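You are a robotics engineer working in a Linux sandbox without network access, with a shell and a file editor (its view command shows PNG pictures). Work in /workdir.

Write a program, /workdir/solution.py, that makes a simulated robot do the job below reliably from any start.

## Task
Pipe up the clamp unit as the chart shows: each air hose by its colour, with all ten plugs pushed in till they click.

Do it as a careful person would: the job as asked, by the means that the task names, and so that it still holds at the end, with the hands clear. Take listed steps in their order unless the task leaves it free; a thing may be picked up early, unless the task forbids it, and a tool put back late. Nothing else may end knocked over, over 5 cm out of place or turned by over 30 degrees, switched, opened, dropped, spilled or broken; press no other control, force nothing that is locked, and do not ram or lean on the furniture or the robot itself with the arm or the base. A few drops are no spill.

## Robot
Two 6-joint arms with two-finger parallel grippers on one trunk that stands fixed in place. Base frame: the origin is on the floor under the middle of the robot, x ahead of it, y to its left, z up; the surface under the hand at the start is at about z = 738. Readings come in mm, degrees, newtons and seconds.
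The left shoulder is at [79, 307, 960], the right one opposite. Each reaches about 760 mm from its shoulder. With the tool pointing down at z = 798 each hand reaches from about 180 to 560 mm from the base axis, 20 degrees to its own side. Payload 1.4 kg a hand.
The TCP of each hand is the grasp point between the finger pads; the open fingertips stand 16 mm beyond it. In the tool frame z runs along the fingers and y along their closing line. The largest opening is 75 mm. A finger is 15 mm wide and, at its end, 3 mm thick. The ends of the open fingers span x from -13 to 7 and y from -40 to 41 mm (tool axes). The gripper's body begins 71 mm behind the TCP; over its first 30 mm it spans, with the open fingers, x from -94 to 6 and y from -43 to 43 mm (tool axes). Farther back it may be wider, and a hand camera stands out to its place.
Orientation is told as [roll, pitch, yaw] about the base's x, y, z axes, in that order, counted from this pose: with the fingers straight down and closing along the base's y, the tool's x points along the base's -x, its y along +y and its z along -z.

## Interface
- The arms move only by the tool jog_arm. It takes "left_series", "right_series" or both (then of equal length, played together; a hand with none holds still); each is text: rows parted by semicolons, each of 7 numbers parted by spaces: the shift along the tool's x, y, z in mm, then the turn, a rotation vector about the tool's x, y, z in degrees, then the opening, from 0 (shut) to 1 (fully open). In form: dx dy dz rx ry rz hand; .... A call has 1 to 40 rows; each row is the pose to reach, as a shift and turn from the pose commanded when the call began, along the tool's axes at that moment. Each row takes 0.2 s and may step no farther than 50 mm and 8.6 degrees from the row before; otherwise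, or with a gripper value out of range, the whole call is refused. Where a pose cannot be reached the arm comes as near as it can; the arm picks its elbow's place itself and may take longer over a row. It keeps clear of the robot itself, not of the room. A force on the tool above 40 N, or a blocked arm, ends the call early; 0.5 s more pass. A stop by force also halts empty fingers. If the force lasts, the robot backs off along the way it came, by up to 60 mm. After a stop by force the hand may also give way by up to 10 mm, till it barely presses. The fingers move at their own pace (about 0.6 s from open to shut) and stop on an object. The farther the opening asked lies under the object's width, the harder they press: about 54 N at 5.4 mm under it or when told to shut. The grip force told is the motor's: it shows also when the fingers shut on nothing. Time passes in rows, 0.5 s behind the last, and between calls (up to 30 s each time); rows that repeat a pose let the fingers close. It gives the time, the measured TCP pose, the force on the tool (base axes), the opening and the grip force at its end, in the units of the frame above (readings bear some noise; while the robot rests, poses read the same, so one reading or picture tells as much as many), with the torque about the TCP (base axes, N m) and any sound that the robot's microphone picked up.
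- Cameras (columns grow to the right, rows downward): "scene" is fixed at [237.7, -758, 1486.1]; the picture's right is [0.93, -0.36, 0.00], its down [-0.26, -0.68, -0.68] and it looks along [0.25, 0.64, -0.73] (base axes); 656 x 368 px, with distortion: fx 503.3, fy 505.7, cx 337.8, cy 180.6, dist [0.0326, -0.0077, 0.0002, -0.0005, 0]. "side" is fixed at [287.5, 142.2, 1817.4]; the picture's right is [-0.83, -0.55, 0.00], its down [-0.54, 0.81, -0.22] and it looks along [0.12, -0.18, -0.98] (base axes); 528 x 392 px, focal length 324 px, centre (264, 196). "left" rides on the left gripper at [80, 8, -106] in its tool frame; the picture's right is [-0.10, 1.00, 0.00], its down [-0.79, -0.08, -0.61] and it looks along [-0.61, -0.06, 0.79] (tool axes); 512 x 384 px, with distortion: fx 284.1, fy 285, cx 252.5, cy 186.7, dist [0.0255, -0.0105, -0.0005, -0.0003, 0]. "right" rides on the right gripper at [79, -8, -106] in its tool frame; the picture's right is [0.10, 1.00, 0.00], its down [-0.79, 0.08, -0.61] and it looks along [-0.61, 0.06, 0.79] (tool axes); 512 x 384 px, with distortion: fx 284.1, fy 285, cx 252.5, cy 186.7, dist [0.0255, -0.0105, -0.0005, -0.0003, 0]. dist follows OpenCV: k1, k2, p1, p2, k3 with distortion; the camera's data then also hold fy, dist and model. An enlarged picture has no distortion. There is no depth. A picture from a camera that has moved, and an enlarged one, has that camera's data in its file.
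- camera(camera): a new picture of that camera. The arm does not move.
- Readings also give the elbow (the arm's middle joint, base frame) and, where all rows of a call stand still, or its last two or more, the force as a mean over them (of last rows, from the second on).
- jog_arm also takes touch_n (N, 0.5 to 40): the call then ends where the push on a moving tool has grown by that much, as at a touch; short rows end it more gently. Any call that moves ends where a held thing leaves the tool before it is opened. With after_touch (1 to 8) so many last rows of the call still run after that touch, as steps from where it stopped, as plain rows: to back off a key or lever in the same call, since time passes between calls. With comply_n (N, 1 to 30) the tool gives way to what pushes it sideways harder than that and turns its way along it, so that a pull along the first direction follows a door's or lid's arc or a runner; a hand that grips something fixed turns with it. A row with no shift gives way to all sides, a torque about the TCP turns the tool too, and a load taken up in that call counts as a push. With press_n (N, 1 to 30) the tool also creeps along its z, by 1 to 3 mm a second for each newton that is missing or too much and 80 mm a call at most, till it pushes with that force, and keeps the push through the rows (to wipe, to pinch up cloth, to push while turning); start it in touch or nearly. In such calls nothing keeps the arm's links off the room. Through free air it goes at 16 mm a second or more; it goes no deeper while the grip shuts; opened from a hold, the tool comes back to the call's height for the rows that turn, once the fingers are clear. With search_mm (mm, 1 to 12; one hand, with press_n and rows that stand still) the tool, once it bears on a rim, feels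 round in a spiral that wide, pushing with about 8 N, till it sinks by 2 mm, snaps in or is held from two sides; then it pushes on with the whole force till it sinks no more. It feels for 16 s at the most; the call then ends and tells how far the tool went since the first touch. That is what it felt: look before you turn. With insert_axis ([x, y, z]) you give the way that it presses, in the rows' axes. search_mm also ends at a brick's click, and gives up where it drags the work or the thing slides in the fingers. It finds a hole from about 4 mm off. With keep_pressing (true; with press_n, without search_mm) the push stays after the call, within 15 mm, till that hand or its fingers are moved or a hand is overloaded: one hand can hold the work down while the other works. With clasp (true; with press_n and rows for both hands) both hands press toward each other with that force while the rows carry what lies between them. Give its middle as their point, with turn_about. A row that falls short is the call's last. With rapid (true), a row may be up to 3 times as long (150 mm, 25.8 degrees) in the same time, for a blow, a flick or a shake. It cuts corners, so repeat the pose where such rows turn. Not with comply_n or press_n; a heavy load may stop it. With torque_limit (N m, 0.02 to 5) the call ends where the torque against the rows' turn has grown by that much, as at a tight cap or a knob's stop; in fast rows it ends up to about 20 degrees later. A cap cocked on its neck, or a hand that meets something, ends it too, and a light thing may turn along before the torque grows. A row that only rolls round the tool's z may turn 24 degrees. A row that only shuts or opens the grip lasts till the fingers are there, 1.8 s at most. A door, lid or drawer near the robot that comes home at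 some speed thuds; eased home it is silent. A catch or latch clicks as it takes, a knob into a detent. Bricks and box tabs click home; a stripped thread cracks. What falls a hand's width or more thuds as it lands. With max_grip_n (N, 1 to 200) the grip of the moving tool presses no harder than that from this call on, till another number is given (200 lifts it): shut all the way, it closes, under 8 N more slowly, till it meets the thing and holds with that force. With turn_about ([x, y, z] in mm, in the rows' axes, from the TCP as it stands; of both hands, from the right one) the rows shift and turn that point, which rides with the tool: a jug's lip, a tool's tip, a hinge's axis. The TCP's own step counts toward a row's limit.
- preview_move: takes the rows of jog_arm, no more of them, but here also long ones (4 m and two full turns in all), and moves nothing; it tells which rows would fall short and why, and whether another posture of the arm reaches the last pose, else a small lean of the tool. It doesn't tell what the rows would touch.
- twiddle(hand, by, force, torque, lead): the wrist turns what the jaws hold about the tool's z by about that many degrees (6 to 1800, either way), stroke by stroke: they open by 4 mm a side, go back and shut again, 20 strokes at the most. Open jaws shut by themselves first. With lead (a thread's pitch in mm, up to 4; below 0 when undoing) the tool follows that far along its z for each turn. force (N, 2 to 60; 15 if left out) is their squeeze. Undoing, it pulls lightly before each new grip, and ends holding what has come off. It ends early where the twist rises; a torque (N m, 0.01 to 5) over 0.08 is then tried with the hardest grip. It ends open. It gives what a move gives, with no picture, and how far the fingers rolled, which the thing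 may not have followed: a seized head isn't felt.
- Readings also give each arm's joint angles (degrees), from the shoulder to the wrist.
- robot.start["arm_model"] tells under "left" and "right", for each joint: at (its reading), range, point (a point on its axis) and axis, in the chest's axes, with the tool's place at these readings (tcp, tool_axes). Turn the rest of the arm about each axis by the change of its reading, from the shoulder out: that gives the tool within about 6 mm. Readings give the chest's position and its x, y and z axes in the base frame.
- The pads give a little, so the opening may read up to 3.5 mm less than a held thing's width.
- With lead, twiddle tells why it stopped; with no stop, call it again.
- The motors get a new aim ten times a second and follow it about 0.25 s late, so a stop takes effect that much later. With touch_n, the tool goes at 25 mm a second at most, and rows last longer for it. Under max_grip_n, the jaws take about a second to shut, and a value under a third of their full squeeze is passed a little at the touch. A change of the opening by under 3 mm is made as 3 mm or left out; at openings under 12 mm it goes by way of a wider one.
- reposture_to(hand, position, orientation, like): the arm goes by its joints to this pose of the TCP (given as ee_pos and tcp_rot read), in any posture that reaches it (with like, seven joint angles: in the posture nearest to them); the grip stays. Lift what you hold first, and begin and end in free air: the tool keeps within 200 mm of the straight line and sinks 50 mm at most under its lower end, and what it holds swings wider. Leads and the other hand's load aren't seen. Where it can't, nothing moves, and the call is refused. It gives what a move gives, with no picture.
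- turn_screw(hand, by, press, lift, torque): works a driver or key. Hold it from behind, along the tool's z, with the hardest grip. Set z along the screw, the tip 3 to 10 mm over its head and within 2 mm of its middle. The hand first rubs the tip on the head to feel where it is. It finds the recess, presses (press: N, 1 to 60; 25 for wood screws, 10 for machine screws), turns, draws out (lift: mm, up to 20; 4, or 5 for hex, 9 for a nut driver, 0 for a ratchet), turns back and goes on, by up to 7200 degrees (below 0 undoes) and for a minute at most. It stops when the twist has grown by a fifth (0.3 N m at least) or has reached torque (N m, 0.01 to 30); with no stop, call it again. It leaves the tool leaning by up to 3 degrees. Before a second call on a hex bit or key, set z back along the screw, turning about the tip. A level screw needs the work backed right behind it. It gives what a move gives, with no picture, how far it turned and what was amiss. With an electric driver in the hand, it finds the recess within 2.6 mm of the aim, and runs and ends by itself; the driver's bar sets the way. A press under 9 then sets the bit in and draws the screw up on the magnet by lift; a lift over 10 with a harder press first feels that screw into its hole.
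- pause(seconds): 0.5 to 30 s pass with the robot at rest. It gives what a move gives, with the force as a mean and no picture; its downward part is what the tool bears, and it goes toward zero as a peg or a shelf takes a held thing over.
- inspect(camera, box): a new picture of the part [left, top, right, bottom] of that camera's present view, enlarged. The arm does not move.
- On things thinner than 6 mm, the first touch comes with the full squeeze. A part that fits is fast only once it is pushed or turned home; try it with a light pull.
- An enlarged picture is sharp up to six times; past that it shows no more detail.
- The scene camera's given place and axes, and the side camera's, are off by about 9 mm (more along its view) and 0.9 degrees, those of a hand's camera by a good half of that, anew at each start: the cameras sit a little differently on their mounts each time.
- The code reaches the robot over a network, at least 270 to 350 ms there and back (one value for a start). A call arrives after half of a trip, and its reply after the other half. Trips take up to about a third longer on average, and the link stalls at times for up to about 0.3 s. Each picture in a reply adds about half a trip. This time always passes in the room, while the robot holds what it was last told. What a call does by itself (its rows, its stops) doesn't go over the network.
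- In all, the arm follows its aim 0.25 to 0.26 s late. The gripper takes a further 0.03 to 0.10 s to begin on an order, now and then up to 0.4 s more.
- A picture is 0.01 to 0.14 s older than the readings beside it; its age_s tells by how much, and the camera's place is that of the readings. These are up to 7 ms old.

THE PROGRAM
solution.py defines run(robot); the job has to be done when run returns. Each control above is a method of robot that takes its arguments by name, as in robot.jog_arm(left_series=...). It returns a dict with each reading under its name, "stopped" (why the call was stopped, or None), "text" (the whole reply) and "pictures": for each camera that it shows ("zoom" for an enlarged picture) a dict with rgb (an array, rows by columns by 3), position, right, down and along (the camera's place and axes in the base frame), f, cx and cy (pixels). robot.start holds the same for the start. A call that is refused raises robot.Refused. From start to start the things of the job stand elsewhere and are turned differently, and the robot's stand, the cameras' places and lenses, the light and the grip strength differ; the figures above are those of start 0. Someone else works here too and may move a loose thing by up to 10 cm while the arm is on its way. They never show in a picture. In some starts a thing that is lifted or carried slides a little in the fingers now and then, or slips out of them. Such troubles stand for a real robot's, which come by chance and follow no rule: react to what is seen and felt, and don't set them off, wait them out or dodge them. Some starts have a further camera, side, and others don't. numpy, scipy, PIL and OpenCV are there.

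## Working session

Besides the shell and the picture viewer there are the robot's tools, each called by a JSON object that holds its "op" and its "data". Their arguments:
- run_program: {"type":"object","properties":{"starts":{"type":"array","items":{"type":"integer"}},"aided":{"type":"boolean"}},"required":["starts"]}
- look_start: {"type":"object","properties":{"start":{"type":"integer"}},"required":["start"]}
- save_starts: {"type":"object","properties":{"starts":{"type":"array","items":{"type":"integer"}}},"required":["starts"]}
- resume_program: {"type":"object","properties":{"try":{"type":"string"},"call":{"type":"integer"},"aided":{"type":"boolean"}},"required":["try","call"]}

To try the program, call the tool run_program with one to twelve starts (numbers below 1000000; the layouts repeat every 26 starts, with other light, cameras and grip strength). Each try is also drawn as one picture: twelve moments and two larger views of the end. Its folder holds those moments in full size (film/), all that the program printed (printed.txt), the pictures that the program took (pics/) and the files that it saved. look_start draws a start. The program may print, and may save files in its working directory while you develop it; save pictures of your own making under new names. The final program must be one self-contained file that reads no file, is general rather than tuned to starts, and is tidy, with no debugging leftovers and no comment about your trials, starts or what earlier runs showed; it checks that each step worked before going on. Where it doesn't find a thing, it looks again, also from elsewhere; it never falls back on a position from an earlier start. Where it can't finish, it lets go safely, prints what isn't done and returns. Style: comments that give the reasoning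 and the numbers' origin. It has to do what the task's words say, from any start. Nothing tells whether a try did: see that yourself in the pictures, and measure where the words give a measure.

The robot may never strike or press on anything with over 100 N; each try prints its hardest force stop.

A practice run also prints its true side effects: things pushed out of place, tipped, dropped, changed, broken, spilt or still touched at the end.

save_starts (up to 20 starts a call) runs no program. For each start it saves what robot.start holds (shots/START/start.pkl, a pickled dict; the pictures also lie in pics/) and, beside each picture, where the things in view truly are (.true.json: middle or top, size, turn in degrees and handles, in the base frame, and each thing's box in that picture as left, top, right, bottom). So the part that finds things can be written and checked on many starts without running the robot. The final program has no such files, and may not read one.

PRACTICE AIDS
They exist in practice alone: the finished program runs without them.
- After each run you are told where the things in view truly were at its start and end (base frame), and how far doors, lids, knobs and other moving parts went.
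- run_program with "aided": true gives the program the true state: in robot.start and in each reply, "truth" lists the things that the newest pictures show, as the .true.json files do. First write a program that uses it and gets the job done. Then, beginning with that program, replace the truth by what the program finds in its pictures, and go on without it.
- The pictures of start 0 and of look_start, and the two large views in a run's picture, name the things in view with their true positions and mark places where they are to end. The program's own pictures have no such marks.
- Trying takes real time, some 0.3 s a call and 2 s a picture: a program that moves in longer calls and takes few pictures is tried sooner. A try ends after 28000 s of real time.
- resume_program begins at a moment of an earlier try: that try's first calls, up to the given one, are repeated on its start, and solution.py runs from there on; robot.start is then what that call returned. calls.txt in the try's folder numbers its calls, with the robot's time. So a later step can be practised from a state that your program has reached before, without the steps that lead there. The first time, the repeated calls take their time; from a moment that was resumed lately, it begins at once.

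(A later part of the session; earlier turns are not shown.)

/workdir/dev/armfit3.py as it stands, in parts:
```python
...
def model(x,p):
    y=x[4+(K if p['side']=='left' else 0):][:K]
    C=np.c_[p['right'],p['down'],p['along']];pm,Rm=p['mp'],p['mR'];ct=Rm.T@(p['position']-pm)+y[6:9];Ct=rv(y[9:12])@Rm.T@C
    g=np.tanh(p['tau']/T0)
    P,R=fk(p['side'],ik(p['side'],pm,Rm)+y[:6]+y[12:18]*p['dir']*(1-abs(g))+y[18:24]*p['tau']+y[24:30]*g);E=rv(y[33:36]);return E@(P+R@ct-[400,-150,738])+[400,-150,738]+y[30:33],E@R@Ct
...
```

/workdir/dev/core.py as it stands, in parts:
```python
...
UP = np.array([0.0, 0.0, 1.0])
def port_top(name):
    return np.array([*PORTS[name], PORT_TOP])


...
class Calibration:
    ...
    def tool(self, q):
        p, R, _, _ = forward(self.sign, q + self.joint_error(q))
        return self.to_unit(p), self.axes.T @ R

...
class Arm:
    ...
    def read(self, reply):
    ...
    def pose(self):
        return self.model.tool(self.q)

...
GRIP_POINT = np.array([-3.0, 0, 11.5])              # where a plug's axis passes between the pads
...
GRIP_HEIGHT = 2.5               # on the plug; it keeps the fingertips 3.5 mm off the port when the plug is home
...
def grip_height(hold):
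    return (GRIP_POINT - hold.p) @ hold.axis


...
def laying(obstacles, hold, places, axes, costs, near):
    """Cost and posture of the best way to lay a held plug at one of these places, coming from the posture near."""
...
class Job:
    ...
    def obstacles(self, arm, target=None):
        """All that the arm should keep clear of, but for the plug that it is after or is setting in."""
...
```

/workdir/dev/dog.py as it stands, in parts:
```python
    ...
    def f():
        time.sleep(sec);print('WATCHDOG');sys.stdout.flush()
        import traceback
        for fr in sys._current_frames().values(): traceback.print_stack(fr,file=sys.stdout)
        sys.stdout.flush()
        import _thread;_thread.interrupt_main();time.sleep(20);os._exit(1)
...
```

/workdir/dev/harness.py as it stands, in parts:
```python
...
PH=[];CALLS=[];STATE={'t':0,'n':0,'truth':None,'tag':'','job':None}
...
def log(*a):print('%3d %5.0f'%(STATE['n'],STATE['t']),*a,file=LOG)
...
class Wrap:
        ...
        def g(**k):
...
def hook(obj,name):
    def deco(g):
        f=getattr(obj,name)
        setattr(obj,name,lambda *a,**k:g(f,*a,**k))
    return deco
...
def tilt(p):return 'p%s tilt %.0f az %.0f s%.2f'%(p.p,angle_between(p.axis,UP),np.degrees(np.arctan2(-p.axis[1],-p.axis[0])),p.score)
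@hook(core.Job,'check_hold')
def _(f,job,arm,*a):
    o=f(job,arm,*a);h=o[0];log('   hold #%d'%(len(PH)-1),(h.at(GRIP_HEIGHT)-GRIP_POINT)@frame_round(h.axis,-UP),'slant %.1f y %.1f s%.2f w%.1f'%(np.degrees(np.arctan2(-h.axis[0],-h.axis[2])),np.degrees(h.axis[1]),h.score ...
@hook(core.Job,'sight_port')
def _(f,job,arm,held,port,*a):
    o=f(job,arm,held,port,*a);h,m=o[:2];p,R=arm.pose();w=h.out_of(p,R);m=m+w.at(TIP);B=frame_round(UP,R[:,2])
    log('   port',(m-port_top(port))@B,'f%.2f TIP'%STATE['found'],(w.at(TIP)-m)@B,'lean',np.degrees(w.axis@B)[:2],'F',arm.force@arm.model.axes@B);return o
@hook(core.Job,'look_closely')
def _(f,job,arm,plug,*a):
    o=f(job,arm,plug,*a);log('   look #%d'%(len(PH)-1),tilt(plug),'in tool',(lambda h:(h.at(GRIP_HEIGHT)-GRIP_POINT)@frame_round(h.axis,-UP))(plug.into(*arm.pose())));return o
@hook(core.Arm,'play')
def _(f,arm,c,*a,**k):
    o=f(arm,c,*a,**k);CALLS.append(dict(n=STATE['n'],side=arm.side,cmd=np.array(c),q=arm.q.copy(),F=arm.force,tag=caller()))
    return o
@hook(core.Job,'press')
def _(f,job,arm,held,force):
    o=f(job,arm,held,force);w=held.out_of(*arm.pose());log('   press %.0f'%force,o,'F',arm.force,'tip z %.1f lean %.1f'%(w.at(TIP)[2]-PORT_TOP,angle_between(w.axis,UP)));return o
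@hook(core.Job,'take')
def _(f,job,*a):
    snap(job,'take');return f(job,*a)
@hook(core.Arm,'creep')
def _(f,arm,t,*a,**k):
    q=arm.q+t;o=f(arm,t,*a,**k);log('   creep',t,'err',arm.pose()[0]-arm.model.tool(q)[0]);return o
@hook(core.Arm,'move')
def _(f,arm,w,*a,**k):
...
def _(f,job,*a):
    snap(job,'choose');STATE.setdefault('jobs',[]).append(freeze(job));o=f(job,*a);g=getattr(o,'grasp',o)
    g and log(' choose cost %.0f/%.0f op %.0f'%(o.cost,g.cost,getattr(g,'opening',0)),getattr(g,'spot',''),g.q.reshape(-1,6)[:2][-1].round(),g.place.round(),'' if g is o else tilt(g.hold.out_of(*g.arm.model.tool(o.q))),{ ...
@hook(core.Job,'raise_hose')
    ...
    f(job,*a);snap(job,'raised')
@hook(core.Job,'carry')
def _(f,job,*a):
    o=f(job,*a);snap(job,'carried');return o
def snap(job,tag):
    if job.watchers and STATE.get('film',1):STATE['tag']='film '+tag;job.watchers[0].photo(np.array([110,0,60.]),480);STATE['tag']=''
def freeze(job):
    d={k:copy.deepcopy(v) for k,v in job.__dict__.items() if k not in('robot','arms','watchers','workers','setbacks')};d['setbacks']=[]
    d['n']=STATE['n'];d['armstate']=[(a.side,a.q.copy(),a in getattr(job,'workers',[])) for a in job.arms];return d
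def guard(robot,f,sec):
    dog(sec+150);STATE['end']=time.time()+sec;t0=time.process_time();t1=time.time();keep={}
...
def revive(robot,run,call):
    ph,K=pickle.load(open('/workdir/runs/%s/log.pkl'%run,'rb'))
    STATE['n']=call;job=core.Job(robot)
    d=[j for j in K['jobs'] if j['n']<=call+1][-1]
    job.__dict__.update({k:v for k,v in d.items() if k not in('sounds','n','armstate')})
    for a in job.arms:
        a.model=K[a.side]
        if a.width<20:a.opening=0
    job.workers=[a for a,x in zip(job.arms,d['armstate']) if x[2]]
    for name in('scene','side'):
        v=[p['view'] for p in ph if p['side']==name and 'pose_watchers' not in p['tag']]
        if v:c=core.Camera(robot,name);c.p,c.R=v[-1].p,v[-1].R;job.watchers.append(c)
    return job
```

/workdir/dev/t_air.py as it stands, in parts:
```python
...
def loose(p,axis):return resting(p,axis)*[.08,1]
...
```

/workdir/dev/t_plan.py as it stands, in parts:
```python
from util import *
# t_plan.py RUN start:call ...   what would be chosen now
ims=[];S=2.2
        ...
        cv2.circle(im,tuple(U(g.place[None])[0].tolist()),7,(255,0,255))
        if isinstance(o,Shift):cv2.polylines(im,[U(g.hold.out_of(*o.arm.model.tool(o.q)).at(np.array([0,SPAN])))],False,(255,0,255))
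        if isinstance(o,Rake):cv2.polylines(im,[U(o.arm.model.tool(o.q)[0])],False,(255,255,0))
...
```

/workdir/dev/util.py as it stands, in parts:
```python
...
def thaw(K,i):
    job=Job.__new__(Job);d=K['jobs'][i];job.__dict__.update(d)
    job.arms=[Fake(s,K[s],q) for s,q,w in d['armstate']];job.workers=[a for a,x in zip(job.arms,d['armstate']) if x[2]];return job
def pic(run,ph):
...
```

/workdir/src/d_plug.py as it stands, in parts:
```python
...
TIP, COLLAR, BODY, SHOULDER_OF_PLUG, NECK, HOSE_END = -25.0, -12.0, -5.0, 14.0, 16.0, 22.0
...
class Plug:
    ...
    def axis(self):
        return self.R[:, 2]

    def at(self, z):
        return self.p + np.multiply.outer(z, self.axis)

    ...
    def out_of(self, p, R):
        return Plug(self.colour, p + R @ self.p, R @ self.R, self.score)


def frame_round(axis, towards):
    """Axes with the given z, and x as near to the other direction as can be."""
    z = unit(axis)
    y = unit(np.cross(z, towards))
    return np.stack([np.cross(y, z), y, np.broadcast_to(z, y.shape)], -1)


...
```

```bash
cd /workdir; cat src/g_plan.py
```

```text
# ---------------------------------------------------------------------------
# Ways to take a plug and to set it into a port.
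# ---------------------------------------------------------------------------
SLANTS = (50, 54, 58, 62)       # between fingers and plug; at 58 the camera sees the plug square on
SKEWS = (0, 14, -14, 28, -28)   # with more, the hexagon would wedge between the pads by its corners
OPENING = 32.0                  # 7 mm to spare on each side of a plug
IMPOSSIBLE = 900.0              # a cost
GRIP_POINT = np.array([-3.0, 0, 11.5])              # where a plug's axis passes between the pads
FINGER_CORNERS = np.array([[-6, 0, 16.3], [7, 0, 16.3]])
GRIP_HEIGHT = 2.5               # on the plug; it keeps the fingertips 3.5 mm off the port when the plug is home
SPAN = 332.0                    # from plug to plug of a lying hose
LANDING = 225.0                 # from a port to where the free end of its hose rests firmly

# Slants and grip heights that serve to shift a hose, though not to set its plug in. A plug holds
# the first bit of its hose off the table, and a slanting hand sees the plug from farther along.
HOSE_PINCHES = ((90, 35), (105, 35), (75, 35), (120, 35), (60, 47), (52, 58))
PLUG_PINCHES = ((90, 4), (105, 4), (75, 4), (64, 4))
BACK_PINCHES = ((-90, 4), (-108, 4), (-72, 4))      # with the hose on the camera's side


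def ideal_hold(colour, slant, height=GRIP_HEIGHT):
    """A plug in the tool frame: across the fingers' ends, its nipple on the camera's side."""
    angle = np.radians(slant)
    axis = np.array([-np.sin(angle), 0, -np.cos(angle)])
    return Plug(colour, GRIP_POINT - height * axis, frame_round(axis, -UP))


def tool_for(held, p, axis, towards):
    """The tool pose that puts the held plug at p with this axis, the hand lying in the given direction."""
    R = frame_round(axis, towards) @ frame_round(held.axis, -UP).T
    return p - R @ held.p, R


def heading(degrees):
    return apply(about(2, np.radians(degrees)), [1.0, 0, 0])


SIDES = heading(np.arange(0, 360, 4.0))


def from_above(axes, roll):
    """Directions square to these axes, rolled about them out of the highest."""
    return apply(turn(np.c_[roll] * axes), frame_round(axes, UP)[..., 0])


def way_out(R):
    """The direction in which open fingers leave a plug: back and up, but not sideways."""
    return unit(UP - R[..., 2, 1:2] * R[..., 1] - R[..., 2])


def lies_flat(plug):
    return abs(plug.axis[2]) < 0.15 and plug.p[2] < FLAT_RADIUS + 3


def grip_height(hold):
    return (GRIP_POINT - hold.p) @ hold.axis


def skew_cost(skew, axes):
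    """Fingers that come askew turn the plug as they shut; a raised one then slips by up to 8 degrees of slant."""
    return (skew / 6) ** 2 + 2 * abs(skew) * (axes[..., 2] > 0.2)


class Reach:
    """The open hand set round each of many plugs, or round one from many sides. A skew adds to the arm's reach."""

    def __init__(self, obstacles, hold, places, axes, sides, skew):
        radius = CORNER_RADIUS if grip_height(hold) < NECK else HOSE_RADIUS
        self.opening = OPENING + 1.5 * (radius - CORNER_RADIUS) + 0.4 * abs(skew)
        R = tool_for(hold, places, apply(turn(skew * sides), axes), sides)[1]
        spots = places + grip_height(hold) * axes
        p = spots - R @ GRIP_POINT
        # A hand that leans sideways meets the table with its lower finger. That finger then
        # comes up to 4 mm nearer to the plug; beyond this the hand has to stop short.
        corners = np.vstack([FINGER_CORNERS + [0, side * (self.opening / 2 + 2.5), 0] for side in (-1, 1)])
        sunk, lean = np.maximum(0, 0.7 - p[:, 2] - (R[:, 2] @ corners.T).min(1)), R[:, 2, 1]
        aside = np.clip(sunk * lean / (lean ** 2 + 0.01), -4, 4)
        self.short = (sunk - aside * lean) / np.maximum(sides[:, 2], 0.1)
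        p += aside[:, None] * R[..., 1] + self.short[:, None] * sides
        p[self.short > 3.5] = np.nan
        self.spots, self.grounded = apply(np.swapaxes(R, 1, 2), spots - p), sunk > 0
        self.q, self.above = (obstacles.arm.model.joints(p + back * way_out(R), R) for back in (0, 40))
        self.cost = obstacles.unease(self.q, self.opening) + skew_cost(skew, axes) + aside ** 2 / 2 + 10 * self.short ** 2
        good = self.cost < IMPOSSIBLE
        between = np.array([(x, y, z) for x, z in ((4, 14), (-5, 14), (-16, 6), (-30, -6))
                            for y in np.linspace(-0.5, 0.5, 8) * self.opening])
        caught = ball_distance(p[good, None] + between @ np.swapaxes(R[good], 1, 2), obstacles.strangers)
        self.cost[good] += 0.5 * obstacles.unease(self.above[good], self.opening) + 30 * np.clip(2 - caught.min(1), 0, 6)
        self.cost[~good] = np.inf


class Grasp:
    """The best way for one arm to take a loose plug, in one of the given holds, each with its own cost."""

    def __init__(self, obstacles, plug, holds, port=None, near=None):
        self.arm, self.plug, self.holds, self.port, self.cost = obstacles.arm, plug, holds, port, np.inf
        self.colour, self.place = plug.colour, np.r_[plug.p[:2], FLAT_RADIUS] if lies_flat(plug) else plug.p
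        axis = unit(plug.axis * [1, 1, 0]) if lies_flat(plug) else plug.axis
        roll = np.arange(0, 360, 5.0)
        sides = heading(roll) @ frame_round(axis, plug.R[:, 0]).T
        side_costs = (obstacles.bad_luck(self.place, sides) + 10 * (1 - sides[:, 2])
                      + 3 * np.sin(np.radians(6 * roll)) ** 2)          # the pads meet flats or corners squarely
        for skew, (hold, hold_cost) in itertools.product(SKEWS, holds):
            if side_costs.min() + hold_cost + skew_cost(skew, axis) > min(self.cost, IMPOSSIBLE):
                continue
            reach = Reach(obstacles, hold, self.place, axis, sides, skew)
            cost = reach.cost + side_costs + hold_cost
            if near is not None:
                cost += 0.3 * np.nan_to_num(abs(reach.q - near).max(1))
            k = cost.argmin()
            if cost[k] < self.cost:
                self.cost, self.side, self.hold, self.opening = cost[k], sides[k], hold, reach.opening
                self.q, self.above, self.spot, self.grounded = reach.q[k], reach.above[k], reach.spots[k], reach.grounded[k]


def lanes(obstacles, anchor):
    """Places and axes for a plug whose hose is laid down afresh, with a cost for lying near other hoses.

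    anchor is the port in which the hose's other end sits, or None."""
    if anchor:                                      # beyond 50 degrees the plug would come down on a cylinder
        foot, outward = port_top(anchor) * [1, 1, 0], heading(np.arange(-50, 51, 5.0))
        places, axes = foot + LANDING * outward + 22 * UP, unit(UP - outward)
        far = places
        line = np.concatenate([np.linspace(places + TIP * axes, places - TIP * axes, 4, axis=1),
                               np.linspace(30 * outward, 130 * outward, 20, axis=1) + foot + 160 * UP], 1)
    else:
        x, y, angle, end = grid(range(140, 320, 12), range(-310, 430, 24), range(-30, 31, 10), (-90, 90))
        places, axes = np.c_[x, y, np.full(len(x), FLAT_RADIUS)], heading(angle + end)
        far = places + SPAN * axes
        line = np.linspace(places + TIP * axes, far - TIP * axes, 26, axis=1)
    keep = np.all(abs(far[:, :2] - [228, 55]) < [92, 366], 1)   # between unit and chart, 40 mm from the table's edge
    crowded = (np.clip(22 - ball_distance(line[keep], obstacles.strangers), 0, 22) ** 2).sum(1) / 40
    return places[keep], axes[keep], crowded


def rolls_for(axes, most):
    """How far the hand may be rolled about plugs with these axes. A raised one can be held from the side."""
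    most = 120 if axes[0, 2] > 0.1 else most
    return sorted(np.linspace(-most, most, 2 * int(np.ceil(most / 15)) + 1), key=abs)


def ease_of_taking(obstacles, holds, places, axes, costs):
    """Adds to each lane's cost that of taking the plug from there. Lanes that cannot be among the best are left out."""
    hold, hold_cost = min(holds[2:], key=lambda each: each[1])
    costs, totals = costs + hold_cost, np.full(len(costs), np.inf)
    for skew, roll in itertools.product(SKEWS, rolls_for(axes, 10)):
        limit = np.minimum(totals, min(totals.min() + 40, IMPOSSIBLE))
        rows = np.flatnonzero(costs + skew_cost(skew, axes[0]) < limit)
        if len(rows):
            sides = from_above(axes[rows], roll)
            reach = Reach(obstacles, hold, places[rows], axes[rows], sides, skew)
            # The plug will lie some 10 mm off, so the elbow should keep some reach in store.
            stretch = np.maximum(0, 55 - np.nan_to_num(reach.q[:, 2])) ** 2 / 20
            totals[rows] = np.minimum(totals[rows], costs[rows] + reach.cost + stretch
                                      + obstacles.bad_luck(places[rows], sides))
    return totals


def laying(obstacles, hold, places, axes, costs, near):
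    """Cost and posture of the best way to lay a held plug at one of these places, coming from the posture near."""
    options = []
    for roll in rolls_for(axes, 42):
        sides = from_above(axes, roll)
        q = obstacles.arm.model.joints(*tool_for(hold, places + (4 + min(abs(roll), 40) / 8) * UP, axes, sides))
        cost = (costs + obstacles.without_own().unease(q, OPENING) / 2 + obstacles.bad_luck(places, sides)
                + min(abs(roll), 40) / 5 + np.nan_to_num(abs(q - near)[:, 5]) / 20)
        options.append((cost.min(), q[cost.argmin()]))
    return min(options, key=lambda option: option[0])


class Shift:
    """The best way for one arm to take a hose at this plug by one of the pinches, and to lay it in one of the lanes."""

    def __init__(self, obstacles, plug, pinches, targets):
        holds = [(ideal_hold(plug.colour, slant, height), abs(abs(slant) - 90) / 3 + max(0, height - 35))
                 for slant, height in pinches]
        self.arm, self.colour, self.targets = obstacles.arm, plug.colour, targets
        self.grasp = Grasp(obstacles, plug, holds)
        self.cost = self.grasp.cost
        if self.cost < IMPOSSIBLE:
            self.cost += laying(obstacles, self.grasp.hold, *targets, self.grasp.q)[0]


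class Rake:
    """The best way for one arm to draw a far hose nearer, with its shut fingertips set down behind it."""

    def __init__(self, obstacles, colour, curve, other_curves):
        self.arm, self.colour, self.cost = obstacles.arm, colour, np.inf
        for k in range(2, len(curve) - 2, 3):
            across = unit(np.cross(UP, curve[k + 2] - curve[k - 2]))
            way = unit(-np.sign(across[0]) * across - [1, 0, 0])
            start = curve[k] * [1, 1, 0] - 16 * way
            length = min((start[0] - 165) / -way[0], 220)               # nearer, the ports would be in the hand's way
            if length < 40 or curve[k, 2] > 25:
                continue
            steps = np.arange(0, length, 4)
            met = steps[ball_distance(start + np.outer(steps, way), as_balls(other_curves, 0)) < 12]
            if len(met) and met[0] > 70:                                # stop short of the next hose if that helps
                length, met = met[0] - 25, []
            stroke = start + np.outer(np.linspace(0, length, 8), way)
            q = self.postures(obstacles, np.vstack([start + 35 * UP + 10 * way, stroke, stroke[-1] + 45 * UP]))
            if q is None:
                continue
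            cost = (obstacles.unease(q, 0.0).mean() / 2 + (k - len(curve) // 2) ** 2 / 8 + 150 * (len(met) > 0)
                    + 1500 / length + obstacles.bad_luck(start, way))
            if cost < self.cost:
                self.cost, self.place, self.side, self.q = cost, start, way, q

    def postures(self, obstacles, places):
        """For each place of the fingertips the steepest hand that reaches it, its flat side towards the hose."""
        model = self.arm.model
        out = unit((places - model.shoulder()) * [1, 1, 0])[:, None]
        pitch = np.radians(np.arange(0, 58, 0.25))[:, None]
        options = []
        for flip in (1, -1):
            R = frame_round(np.sin(pitch) * out - np.cos(pitch) * UP, flip * np.cross(UP, out))
            q = model.joints(places[:, None] + 4.4 * UP - 13 * R[..., 2], R)
            merit = np.where(in_range(q, 4), np.minimum(q[..., 2], 45) - 10 * pitch[:, 0], -np.inf)
            if np.isfinite(merit.max(1)).all():
                options.append(q[np.arange(len(q)), merit.argmax(1)])
        return min(options, key=lambda q: obstacles.unease(q, 0.0).sum(), default=None)


def push_lead(arm, q, point, force):
    """How far the command has to lead the joints for this point of the tool to push with this force."""
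    return levers(arm.sign, q, point) @ (arm.model.axes @ force) / 1000 / STIFFNESS


def bear_down(arm, q, held, force, askance=0.0):
    """The lead that pushes the held plug down, and by the share askance away from the robot.

    The command then lies far beyond the hand, and the robot has to accept that pose, too: so its room is told."""
    lead = push_lead(arm, q, held.at(COLLAR), force * (askance * arm.model.axes[0] - UP))
    lead += arm.lead(np.clip(lead, -1, 1))
    return lead, np.min([self_clearance(arm, q + share * lead, 17.0) for share in (0.4, 0.7, 1)], 0)


def overreach(arm, q, command):
    """Over 1 where the robot, after half a second, takes the arm for blocked: at 195 mm or 27 degrees of lead."""
    shift = forward(arm.sign, command)[0] - forward(arm.sign, q)[0]
    return np.maximum(norm(shift) / 195, abs(command - q).max(-1) / 27)


def in_the_way(sides, way, room=75):
    """A cost for a hand that lies where the hose wants to go: the hose would be drawn taut over its body."""
    return np.maximum(0, room - angle_between(sides, way)) ** 2 / 4


def best_side(obstacles, held, port, anchor, extra_cost=0):
    """From which side the hand best sets this plug into the port, and at what cost."""
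    arm = obstacles.arm
    p, R = tool_for(held, seated_plug(held.colour, port).p, UP, SIDES)
    q = arm.model.joints(p, R)
    cost = obstacles.unease(q, OPENING) + 0.3 * obstacles.unease(arm.model.joints(p + 40 * UP, R), OPENING)
    valid = cost < IMPOSSIBLE
    q = q[valid]
    lead, room = bear_down(arm, q, held, 28)        # a plug takes up to 25 N
    cost[valid] += (300 * np.maximum(0, 4 - bear_down(arm, q, held, 28, 0.15)[1]) + 2 * np.maximum(0, 10 - room)
                    + 100 * np.maximum(0, overreach(arm, q, q + lead) - 1) ** 2)
    cost += obstacles.bad_luck(port_top(port), SIDES) + extra_cost
    if anchor:
        cost += in_the_way(SIDES, port_top(anchor) - port_top(port))
    return SIDES[cost.argmin()], cost.min()


def hanging_end(axes):
    """From a held plug with this axis to the tip of the one that hangs from it, as a weighted elastic rod bends."""
    return 110 * unit(axes * [1, 1, 0]) - (200 + 1.07 * angle_between(axes, UP))[..., None] * UP


def lifting(held, places, axes):
    """A cost for tool poses that take the weight off the hose's free end."""
    return np.maximum(0, 100 + (places + axes @ held.p + hanging_end(axes @ held.axis))[..., 2]) ** 2 / 300


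def leaning(obstacles, held, spot, outward, later):
    """A posture, not far from the later one, in which the hose leans outward and would hang down to about this spot."""
    rng = np.random.default_rng(0)
    tilt, way, roll, spread = rng.uniform((15, 0, -105, 0), (90, 360, 105, 60), (40000, 4)).T
    axes, miss = turn(tilt[:, None] * heading(way + 90)) @ UP, spread[:, None] * rng.normal(size=(len(way), 3))
    q = obstacles.arm.model.joints(*tool_for(held, spot + miss - hanging_end(axes), axes, from_above(axes, roll)))
    cost = ((angle_between(heading(way), outward) / 12) ** 2 + norm(miss) / 2 + 0.3 * abs(q - later).max(1)
            + np.maximum(0, min(0, 130 - spot[0]) - miss[:, 0]) + np.maximum(0, 40 - tilt))
    best = np.argsort(np.where(in_range(q, 5), cost, np.inf))[:1500]
    cost = np.nan_to_num(cost[best]) + obstacles.unease(q[best], OPENING)
    return q[best[cost.argmin()]] if cost.min() < IMPOSSIBLE else later
```

```bash
cd /workdir/dev; cat > e.py <<'EOF'
s=open('harness.py').read()
a=s.index("@hook(core.Job,'check_hold')");b=s.index("@hook(core.Job,'look_closely')")
s=s[:a]+'''@hook(core.Job,'check_hold')
def _(f,job,arm,*a):
    o=f(job,arm,*a);h=job.held;log('   hold #%d'%(len(PH)-1),(h.at(GRIP_HEIGHT)-GRIP_POINT)@frame_round(h.axis,-UP),'slant %.1f y %.1f s%.2f w%.1f'%(np.degrees(np.arctan2(-h.axis[0],-h.axis[2])),np.degrees(h.axis[1]),h.score,arm.width));return o
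@hook(core.Job,'sight_port')
def _(f,job,arm,port,*a):
    o=f(job,arm,port,*a);p,R=arm.pose();w=job.held.out_of(p,R);m=o+w.at(TIP);B=frame_round(UP,R[:,2])
    log('   port',(m-port_top(port))@B,'f%.2f TIP'%STATE['found'],(w.at(TIP)-m)@B,'lean',np.degrees(w.axis@B)[:2],'F',arm.force@arm.model.axes@B);return o
@hook(core,'measure')
def _(f,view,*a,**k):
    n=len(PH[-1]['fits']);o=f(view,*a,**k)
    if o:PH[-1]['fits'][n:]=[('plug',view.p,view.R,o.p.copy(),o.R.copy(),o.score,o.colour)]
    return o
@hook(core,'is_unseated')
def _(f,view,plug):
    o=f(view,plug);log('   seat',plug.colour,o,[((x[3]-plug.p).round(1).tolist(),round(x[5],2)) for x in PH[-1]['fits']]);return o
@hook(core.Job,'go')
def _(f,job,arm,*a,**k):
    o=f(job,arm,*a,**k)
    if sys._getframe(2).f_code.co_name in('carry',):snap(job,'carry')
    return o
@hook(core.Job,'let_go')
def _(f,job,*a):
    snap(job,'letgo');return f(job,*a)
'''+s[b:]
s=s.replace('''def _(f,job,arm,held,force):
    o=f(job,arm,held,force);w=held.out_of(*arm.pose())''','''def _(f,job,arm,force,*a):
    o=f(job,arm,force,*a);w=job.held.out_of(*arm.pose())''')
s=s.replace(''',g.place.round(),'' if g is o else tilt(g.hold.out_of(*g.arm.model.tool(o.q))),''',''',g.place.round(),getattr(g,'hold',None) and 'sl %.0f h %.0f'%(np.degrees(np.arctan2(-g.hold.axis[0],-g.hold.axis[2])),grip_height(g.hold)),''')
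s=s.replace('''@hook(core.Job,'carry')
def _(f,job,*a):
    o=f(job,*a);snap(job,'carried');return o
''','''@hook(core.Job,'carry')
def _(f,job,arm,port,side,l):
    o=f(job,arm,port,side,l)
    az=lambda v:np.degrees(np.arctan2(v[1],v[0]))
    log(' carried',port,'side %.0f'%az(side),l and 'aim %.0f'%az(job.loose[job.held.colour][0].p-port_top(port)));return o
@hook(core.Job,'lay_down')
def _(f,job,arm,q):
    log(' lay',tilt(job.held.out_of(*arm.model.tool(q))));return f(job,arm,q)
''')
s=s.replace("STATE['n']=call;job=core.Job(robot)\n","STATE['n']=call;robot.start.setdefault('pictures',{});job=core.Job(robot)\n")
open('harness.py','w').write(s)
s=open('util.py').read()
s=s.replace("job.__dict__.update(d)\n","job.held=None;job.__dict__.update(d)\n")
open('util.py','w').write(s)
s=open('t_plan.py').read()
s=s.replace("o.arm.model.tool(o.q)).at(","o.arm.model.tool(laying(job.obstacles(o.arm,g.plug),g.hold,*o.targets,g.q)[1])).at(")
open('t_plan.py','w').write(s)
EOF
python3 e.py; cd ..; python3 build.py; cd dev; python3 -c "import harness"; python3 t_plan.py 032 21:60 2:60 8:60 12:60; sed -n '/^def measure/,$p' ../src/d_plug.py; sed -n '/^class Camera/,/^def /p' ../src/c_view.py
```

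```text
21:60 {'bla': 2, 'red': 2, 'blu': 55, 'yel': 2, 'gre': 216} 4.3+1.1s Grasp black right 6/6 [ 11.  61.  76.  48. 118. -80.]
2:60 {'bla': 189, 'red': 189, 'blu': 122, 'yel': 230, 'gre': 113} 3.8+1.7s Shift green right 10/4 [ 16.  69.  49.  65.  89. -76.]
8:60 {'bla': 3073, 'red': 2668, 'blu': 2517, 'yel': 2517, 'gre': 2557} 3.4+1.0s Grasp blue left 11/11 [ 47.  70.  56.  65. 119. -58.]
12:60 {'bla': 0, 'red': 49, 'blu': 260, 'yel': 0, 'gre': 192} 4.1+3.2s Shift black left 60/23 [ 21.  69.  48.  43.  97. -70.]
def measure(view, colour, expected=None):
    """A loose plug in an enlarged picture: where it is expected, or else anywhere; at rest, or else in the air."""
    def afloat(p, axis):
        return resting(p, axis) * np.where(p[..., 2:] > FLAT_RADIUS, [0.06, 1], 1)

    fits = []
    if expected:
        fits.append(refit(view, expected, afloat if resting(expected.p, expected.axis)[0] > 2 else resting))
    if all(fit.score < 0.7 for fit in fits):
        fits += [fine_fit(view, [guess], resting) for guess in spot_plugs(view, colour, 2)]
    best = max(fits, key=lambda fit: fit.score, default=None)
    if best and 0.3 < best.score < 0.8:
        heights, axes = np.arange(320) % 16 * 10.0, all_directions(320)
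        places = best.p + np.outer(np.minimum(heights, 0.5 * norm(view.p - best.p)), unit(view.p - best.p))
        raised = fine_fit(view, [rough_fit(view, colour, places, axes, 2.5, afloat), best], afloat)
        return raised if raised.score > best.score + 0.06 else best
    return best


def is_unseated(view, seated):
    """Whether the picture clearly shows that this plug is not home: it stands high, or its port's hole is open."""
    def prior(p, axis):
        return np.concatenate([(p - seated.p) / [1, 1, 6], axis[..., :2] / 0.02], -1)

    found = refit(view, seated, prior)
    if found.score > 0.65:
        return found.p[2] - seated.p[2] > 2
    return any(norm(find_marks(view, 2)[0] - seated.at(COLLAR)) < 1)


def port_edges(eye):
    """A port: a bevelled steel sleeve on a brass nut. The origin is the middle of its top."""
    edges = round_edges(eye, [(z, 9.8) for z in np.linspace(-7.3, -1.7, 8)])
    facing = np.arctan2(eye[1], eye[0])
    rims = [(9.0, 0, 0), (9.8, -8.05, 0)] + [(9.0, 0, np.pi)] * int(unit(eye)[2] > 0.03)
    for radius, z, side in rims:
        for angle in facing + side + np.linspace(-1.15, 1.15, 8):
            out = np.array([np.cos(angle), np.sin(angle), 0])
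            edges.append((radius * out + z * UP, np.cross(UP, out)))
    return edges + hexagon_edges(eye, 10.8, np.linspace(-12.4, -9.2, 3), ())


def find_port(view, expected):
    """The middle of a port's top, and how well it fits. Calibration mostly puts it within 2 mm of its place."""
    def search(offsets, spread):
        def prior(p, axis):
            return np.concatenate([(p - expected) / spread, axis[..., :2] / 0.01], -1)

        fits = [edge_fit(view, expected + aside * across + up * UP, np.eye(3), port_edges, prior, (1.5, 0.7))
                for aside, up in zip(*grid(offsets, offsets))]
        p, R, _ = max(fits, key=lambda fit: fit[2] - 0.007 * (norm(fit[0] - expected) / spread) ** 2)
        return edge_fit(view, p, R, port_edges, prior, (0.5, 0.4))[::2]

    across = unit(np.cross(UP, view.p - expected))
    near = search((0, -2.5, 2.5), 1.5)
    wide = near if near[1] > 0.6 else search(np.arange(-7.5, 8, 2.5), 4.0)
    return wide if wide[1] > max(0.5, near[1] + 0.1) else near


class Camera:
    """Takes enlarged pictures, which come without distortion. As made, it is posed in the base frame."""

    def __init__(self, robot, name):
        picture = robot.start["pictures"].get(name) or robot.camera(camera=name)["pictures"][name]
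        self.robot, self.name = robot, name
        self.size = np.array(picture["rgb"].shape[1::-1], float)
        self.f, self.centre = picture["f"], [picture["cx"], picture["cy"]]
        self.p = np.array(picture["position"], float)
        self.R = turn(turn_vector(np.column_stack([picture["right"], picture["down"], picture["along"]])))

    def photo(self, target=None, span=None):
        """The whole picture, or the part that shows span mm round the target, which may be many points."""
        box = np.r_[0, 0, self.size]
        if target is not None:
            depth = max(np.mean((target - self.p) @ self.R[:, 2]), 50)
            pixels = View(None, self.f, self.centre, self.p, self.R).project(np.atleast_2d(target))
            size = self.size * np.clip(max((np.ptp(pixels, 0) + span * self.f / depth) / self.size), 1 / 6, 1)
            corner = np.clip((pixels.min(0) + pixels.max(0) - size) / 2, 0, self.size - size)
            box = np.r_[corner, corner + size]
        picture = self.robot.inspect(camera=self.name, box=[int(round(b)) for b in box])["pictures"]["zoom"]
        return View(np.ascontiguousarray(picture["rgb"]), picture["f"],
                    [picture["cx"] - 0.5, picture["cy"] - 0.5], self.p, self.R)


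def lookup(image, pixels):
```

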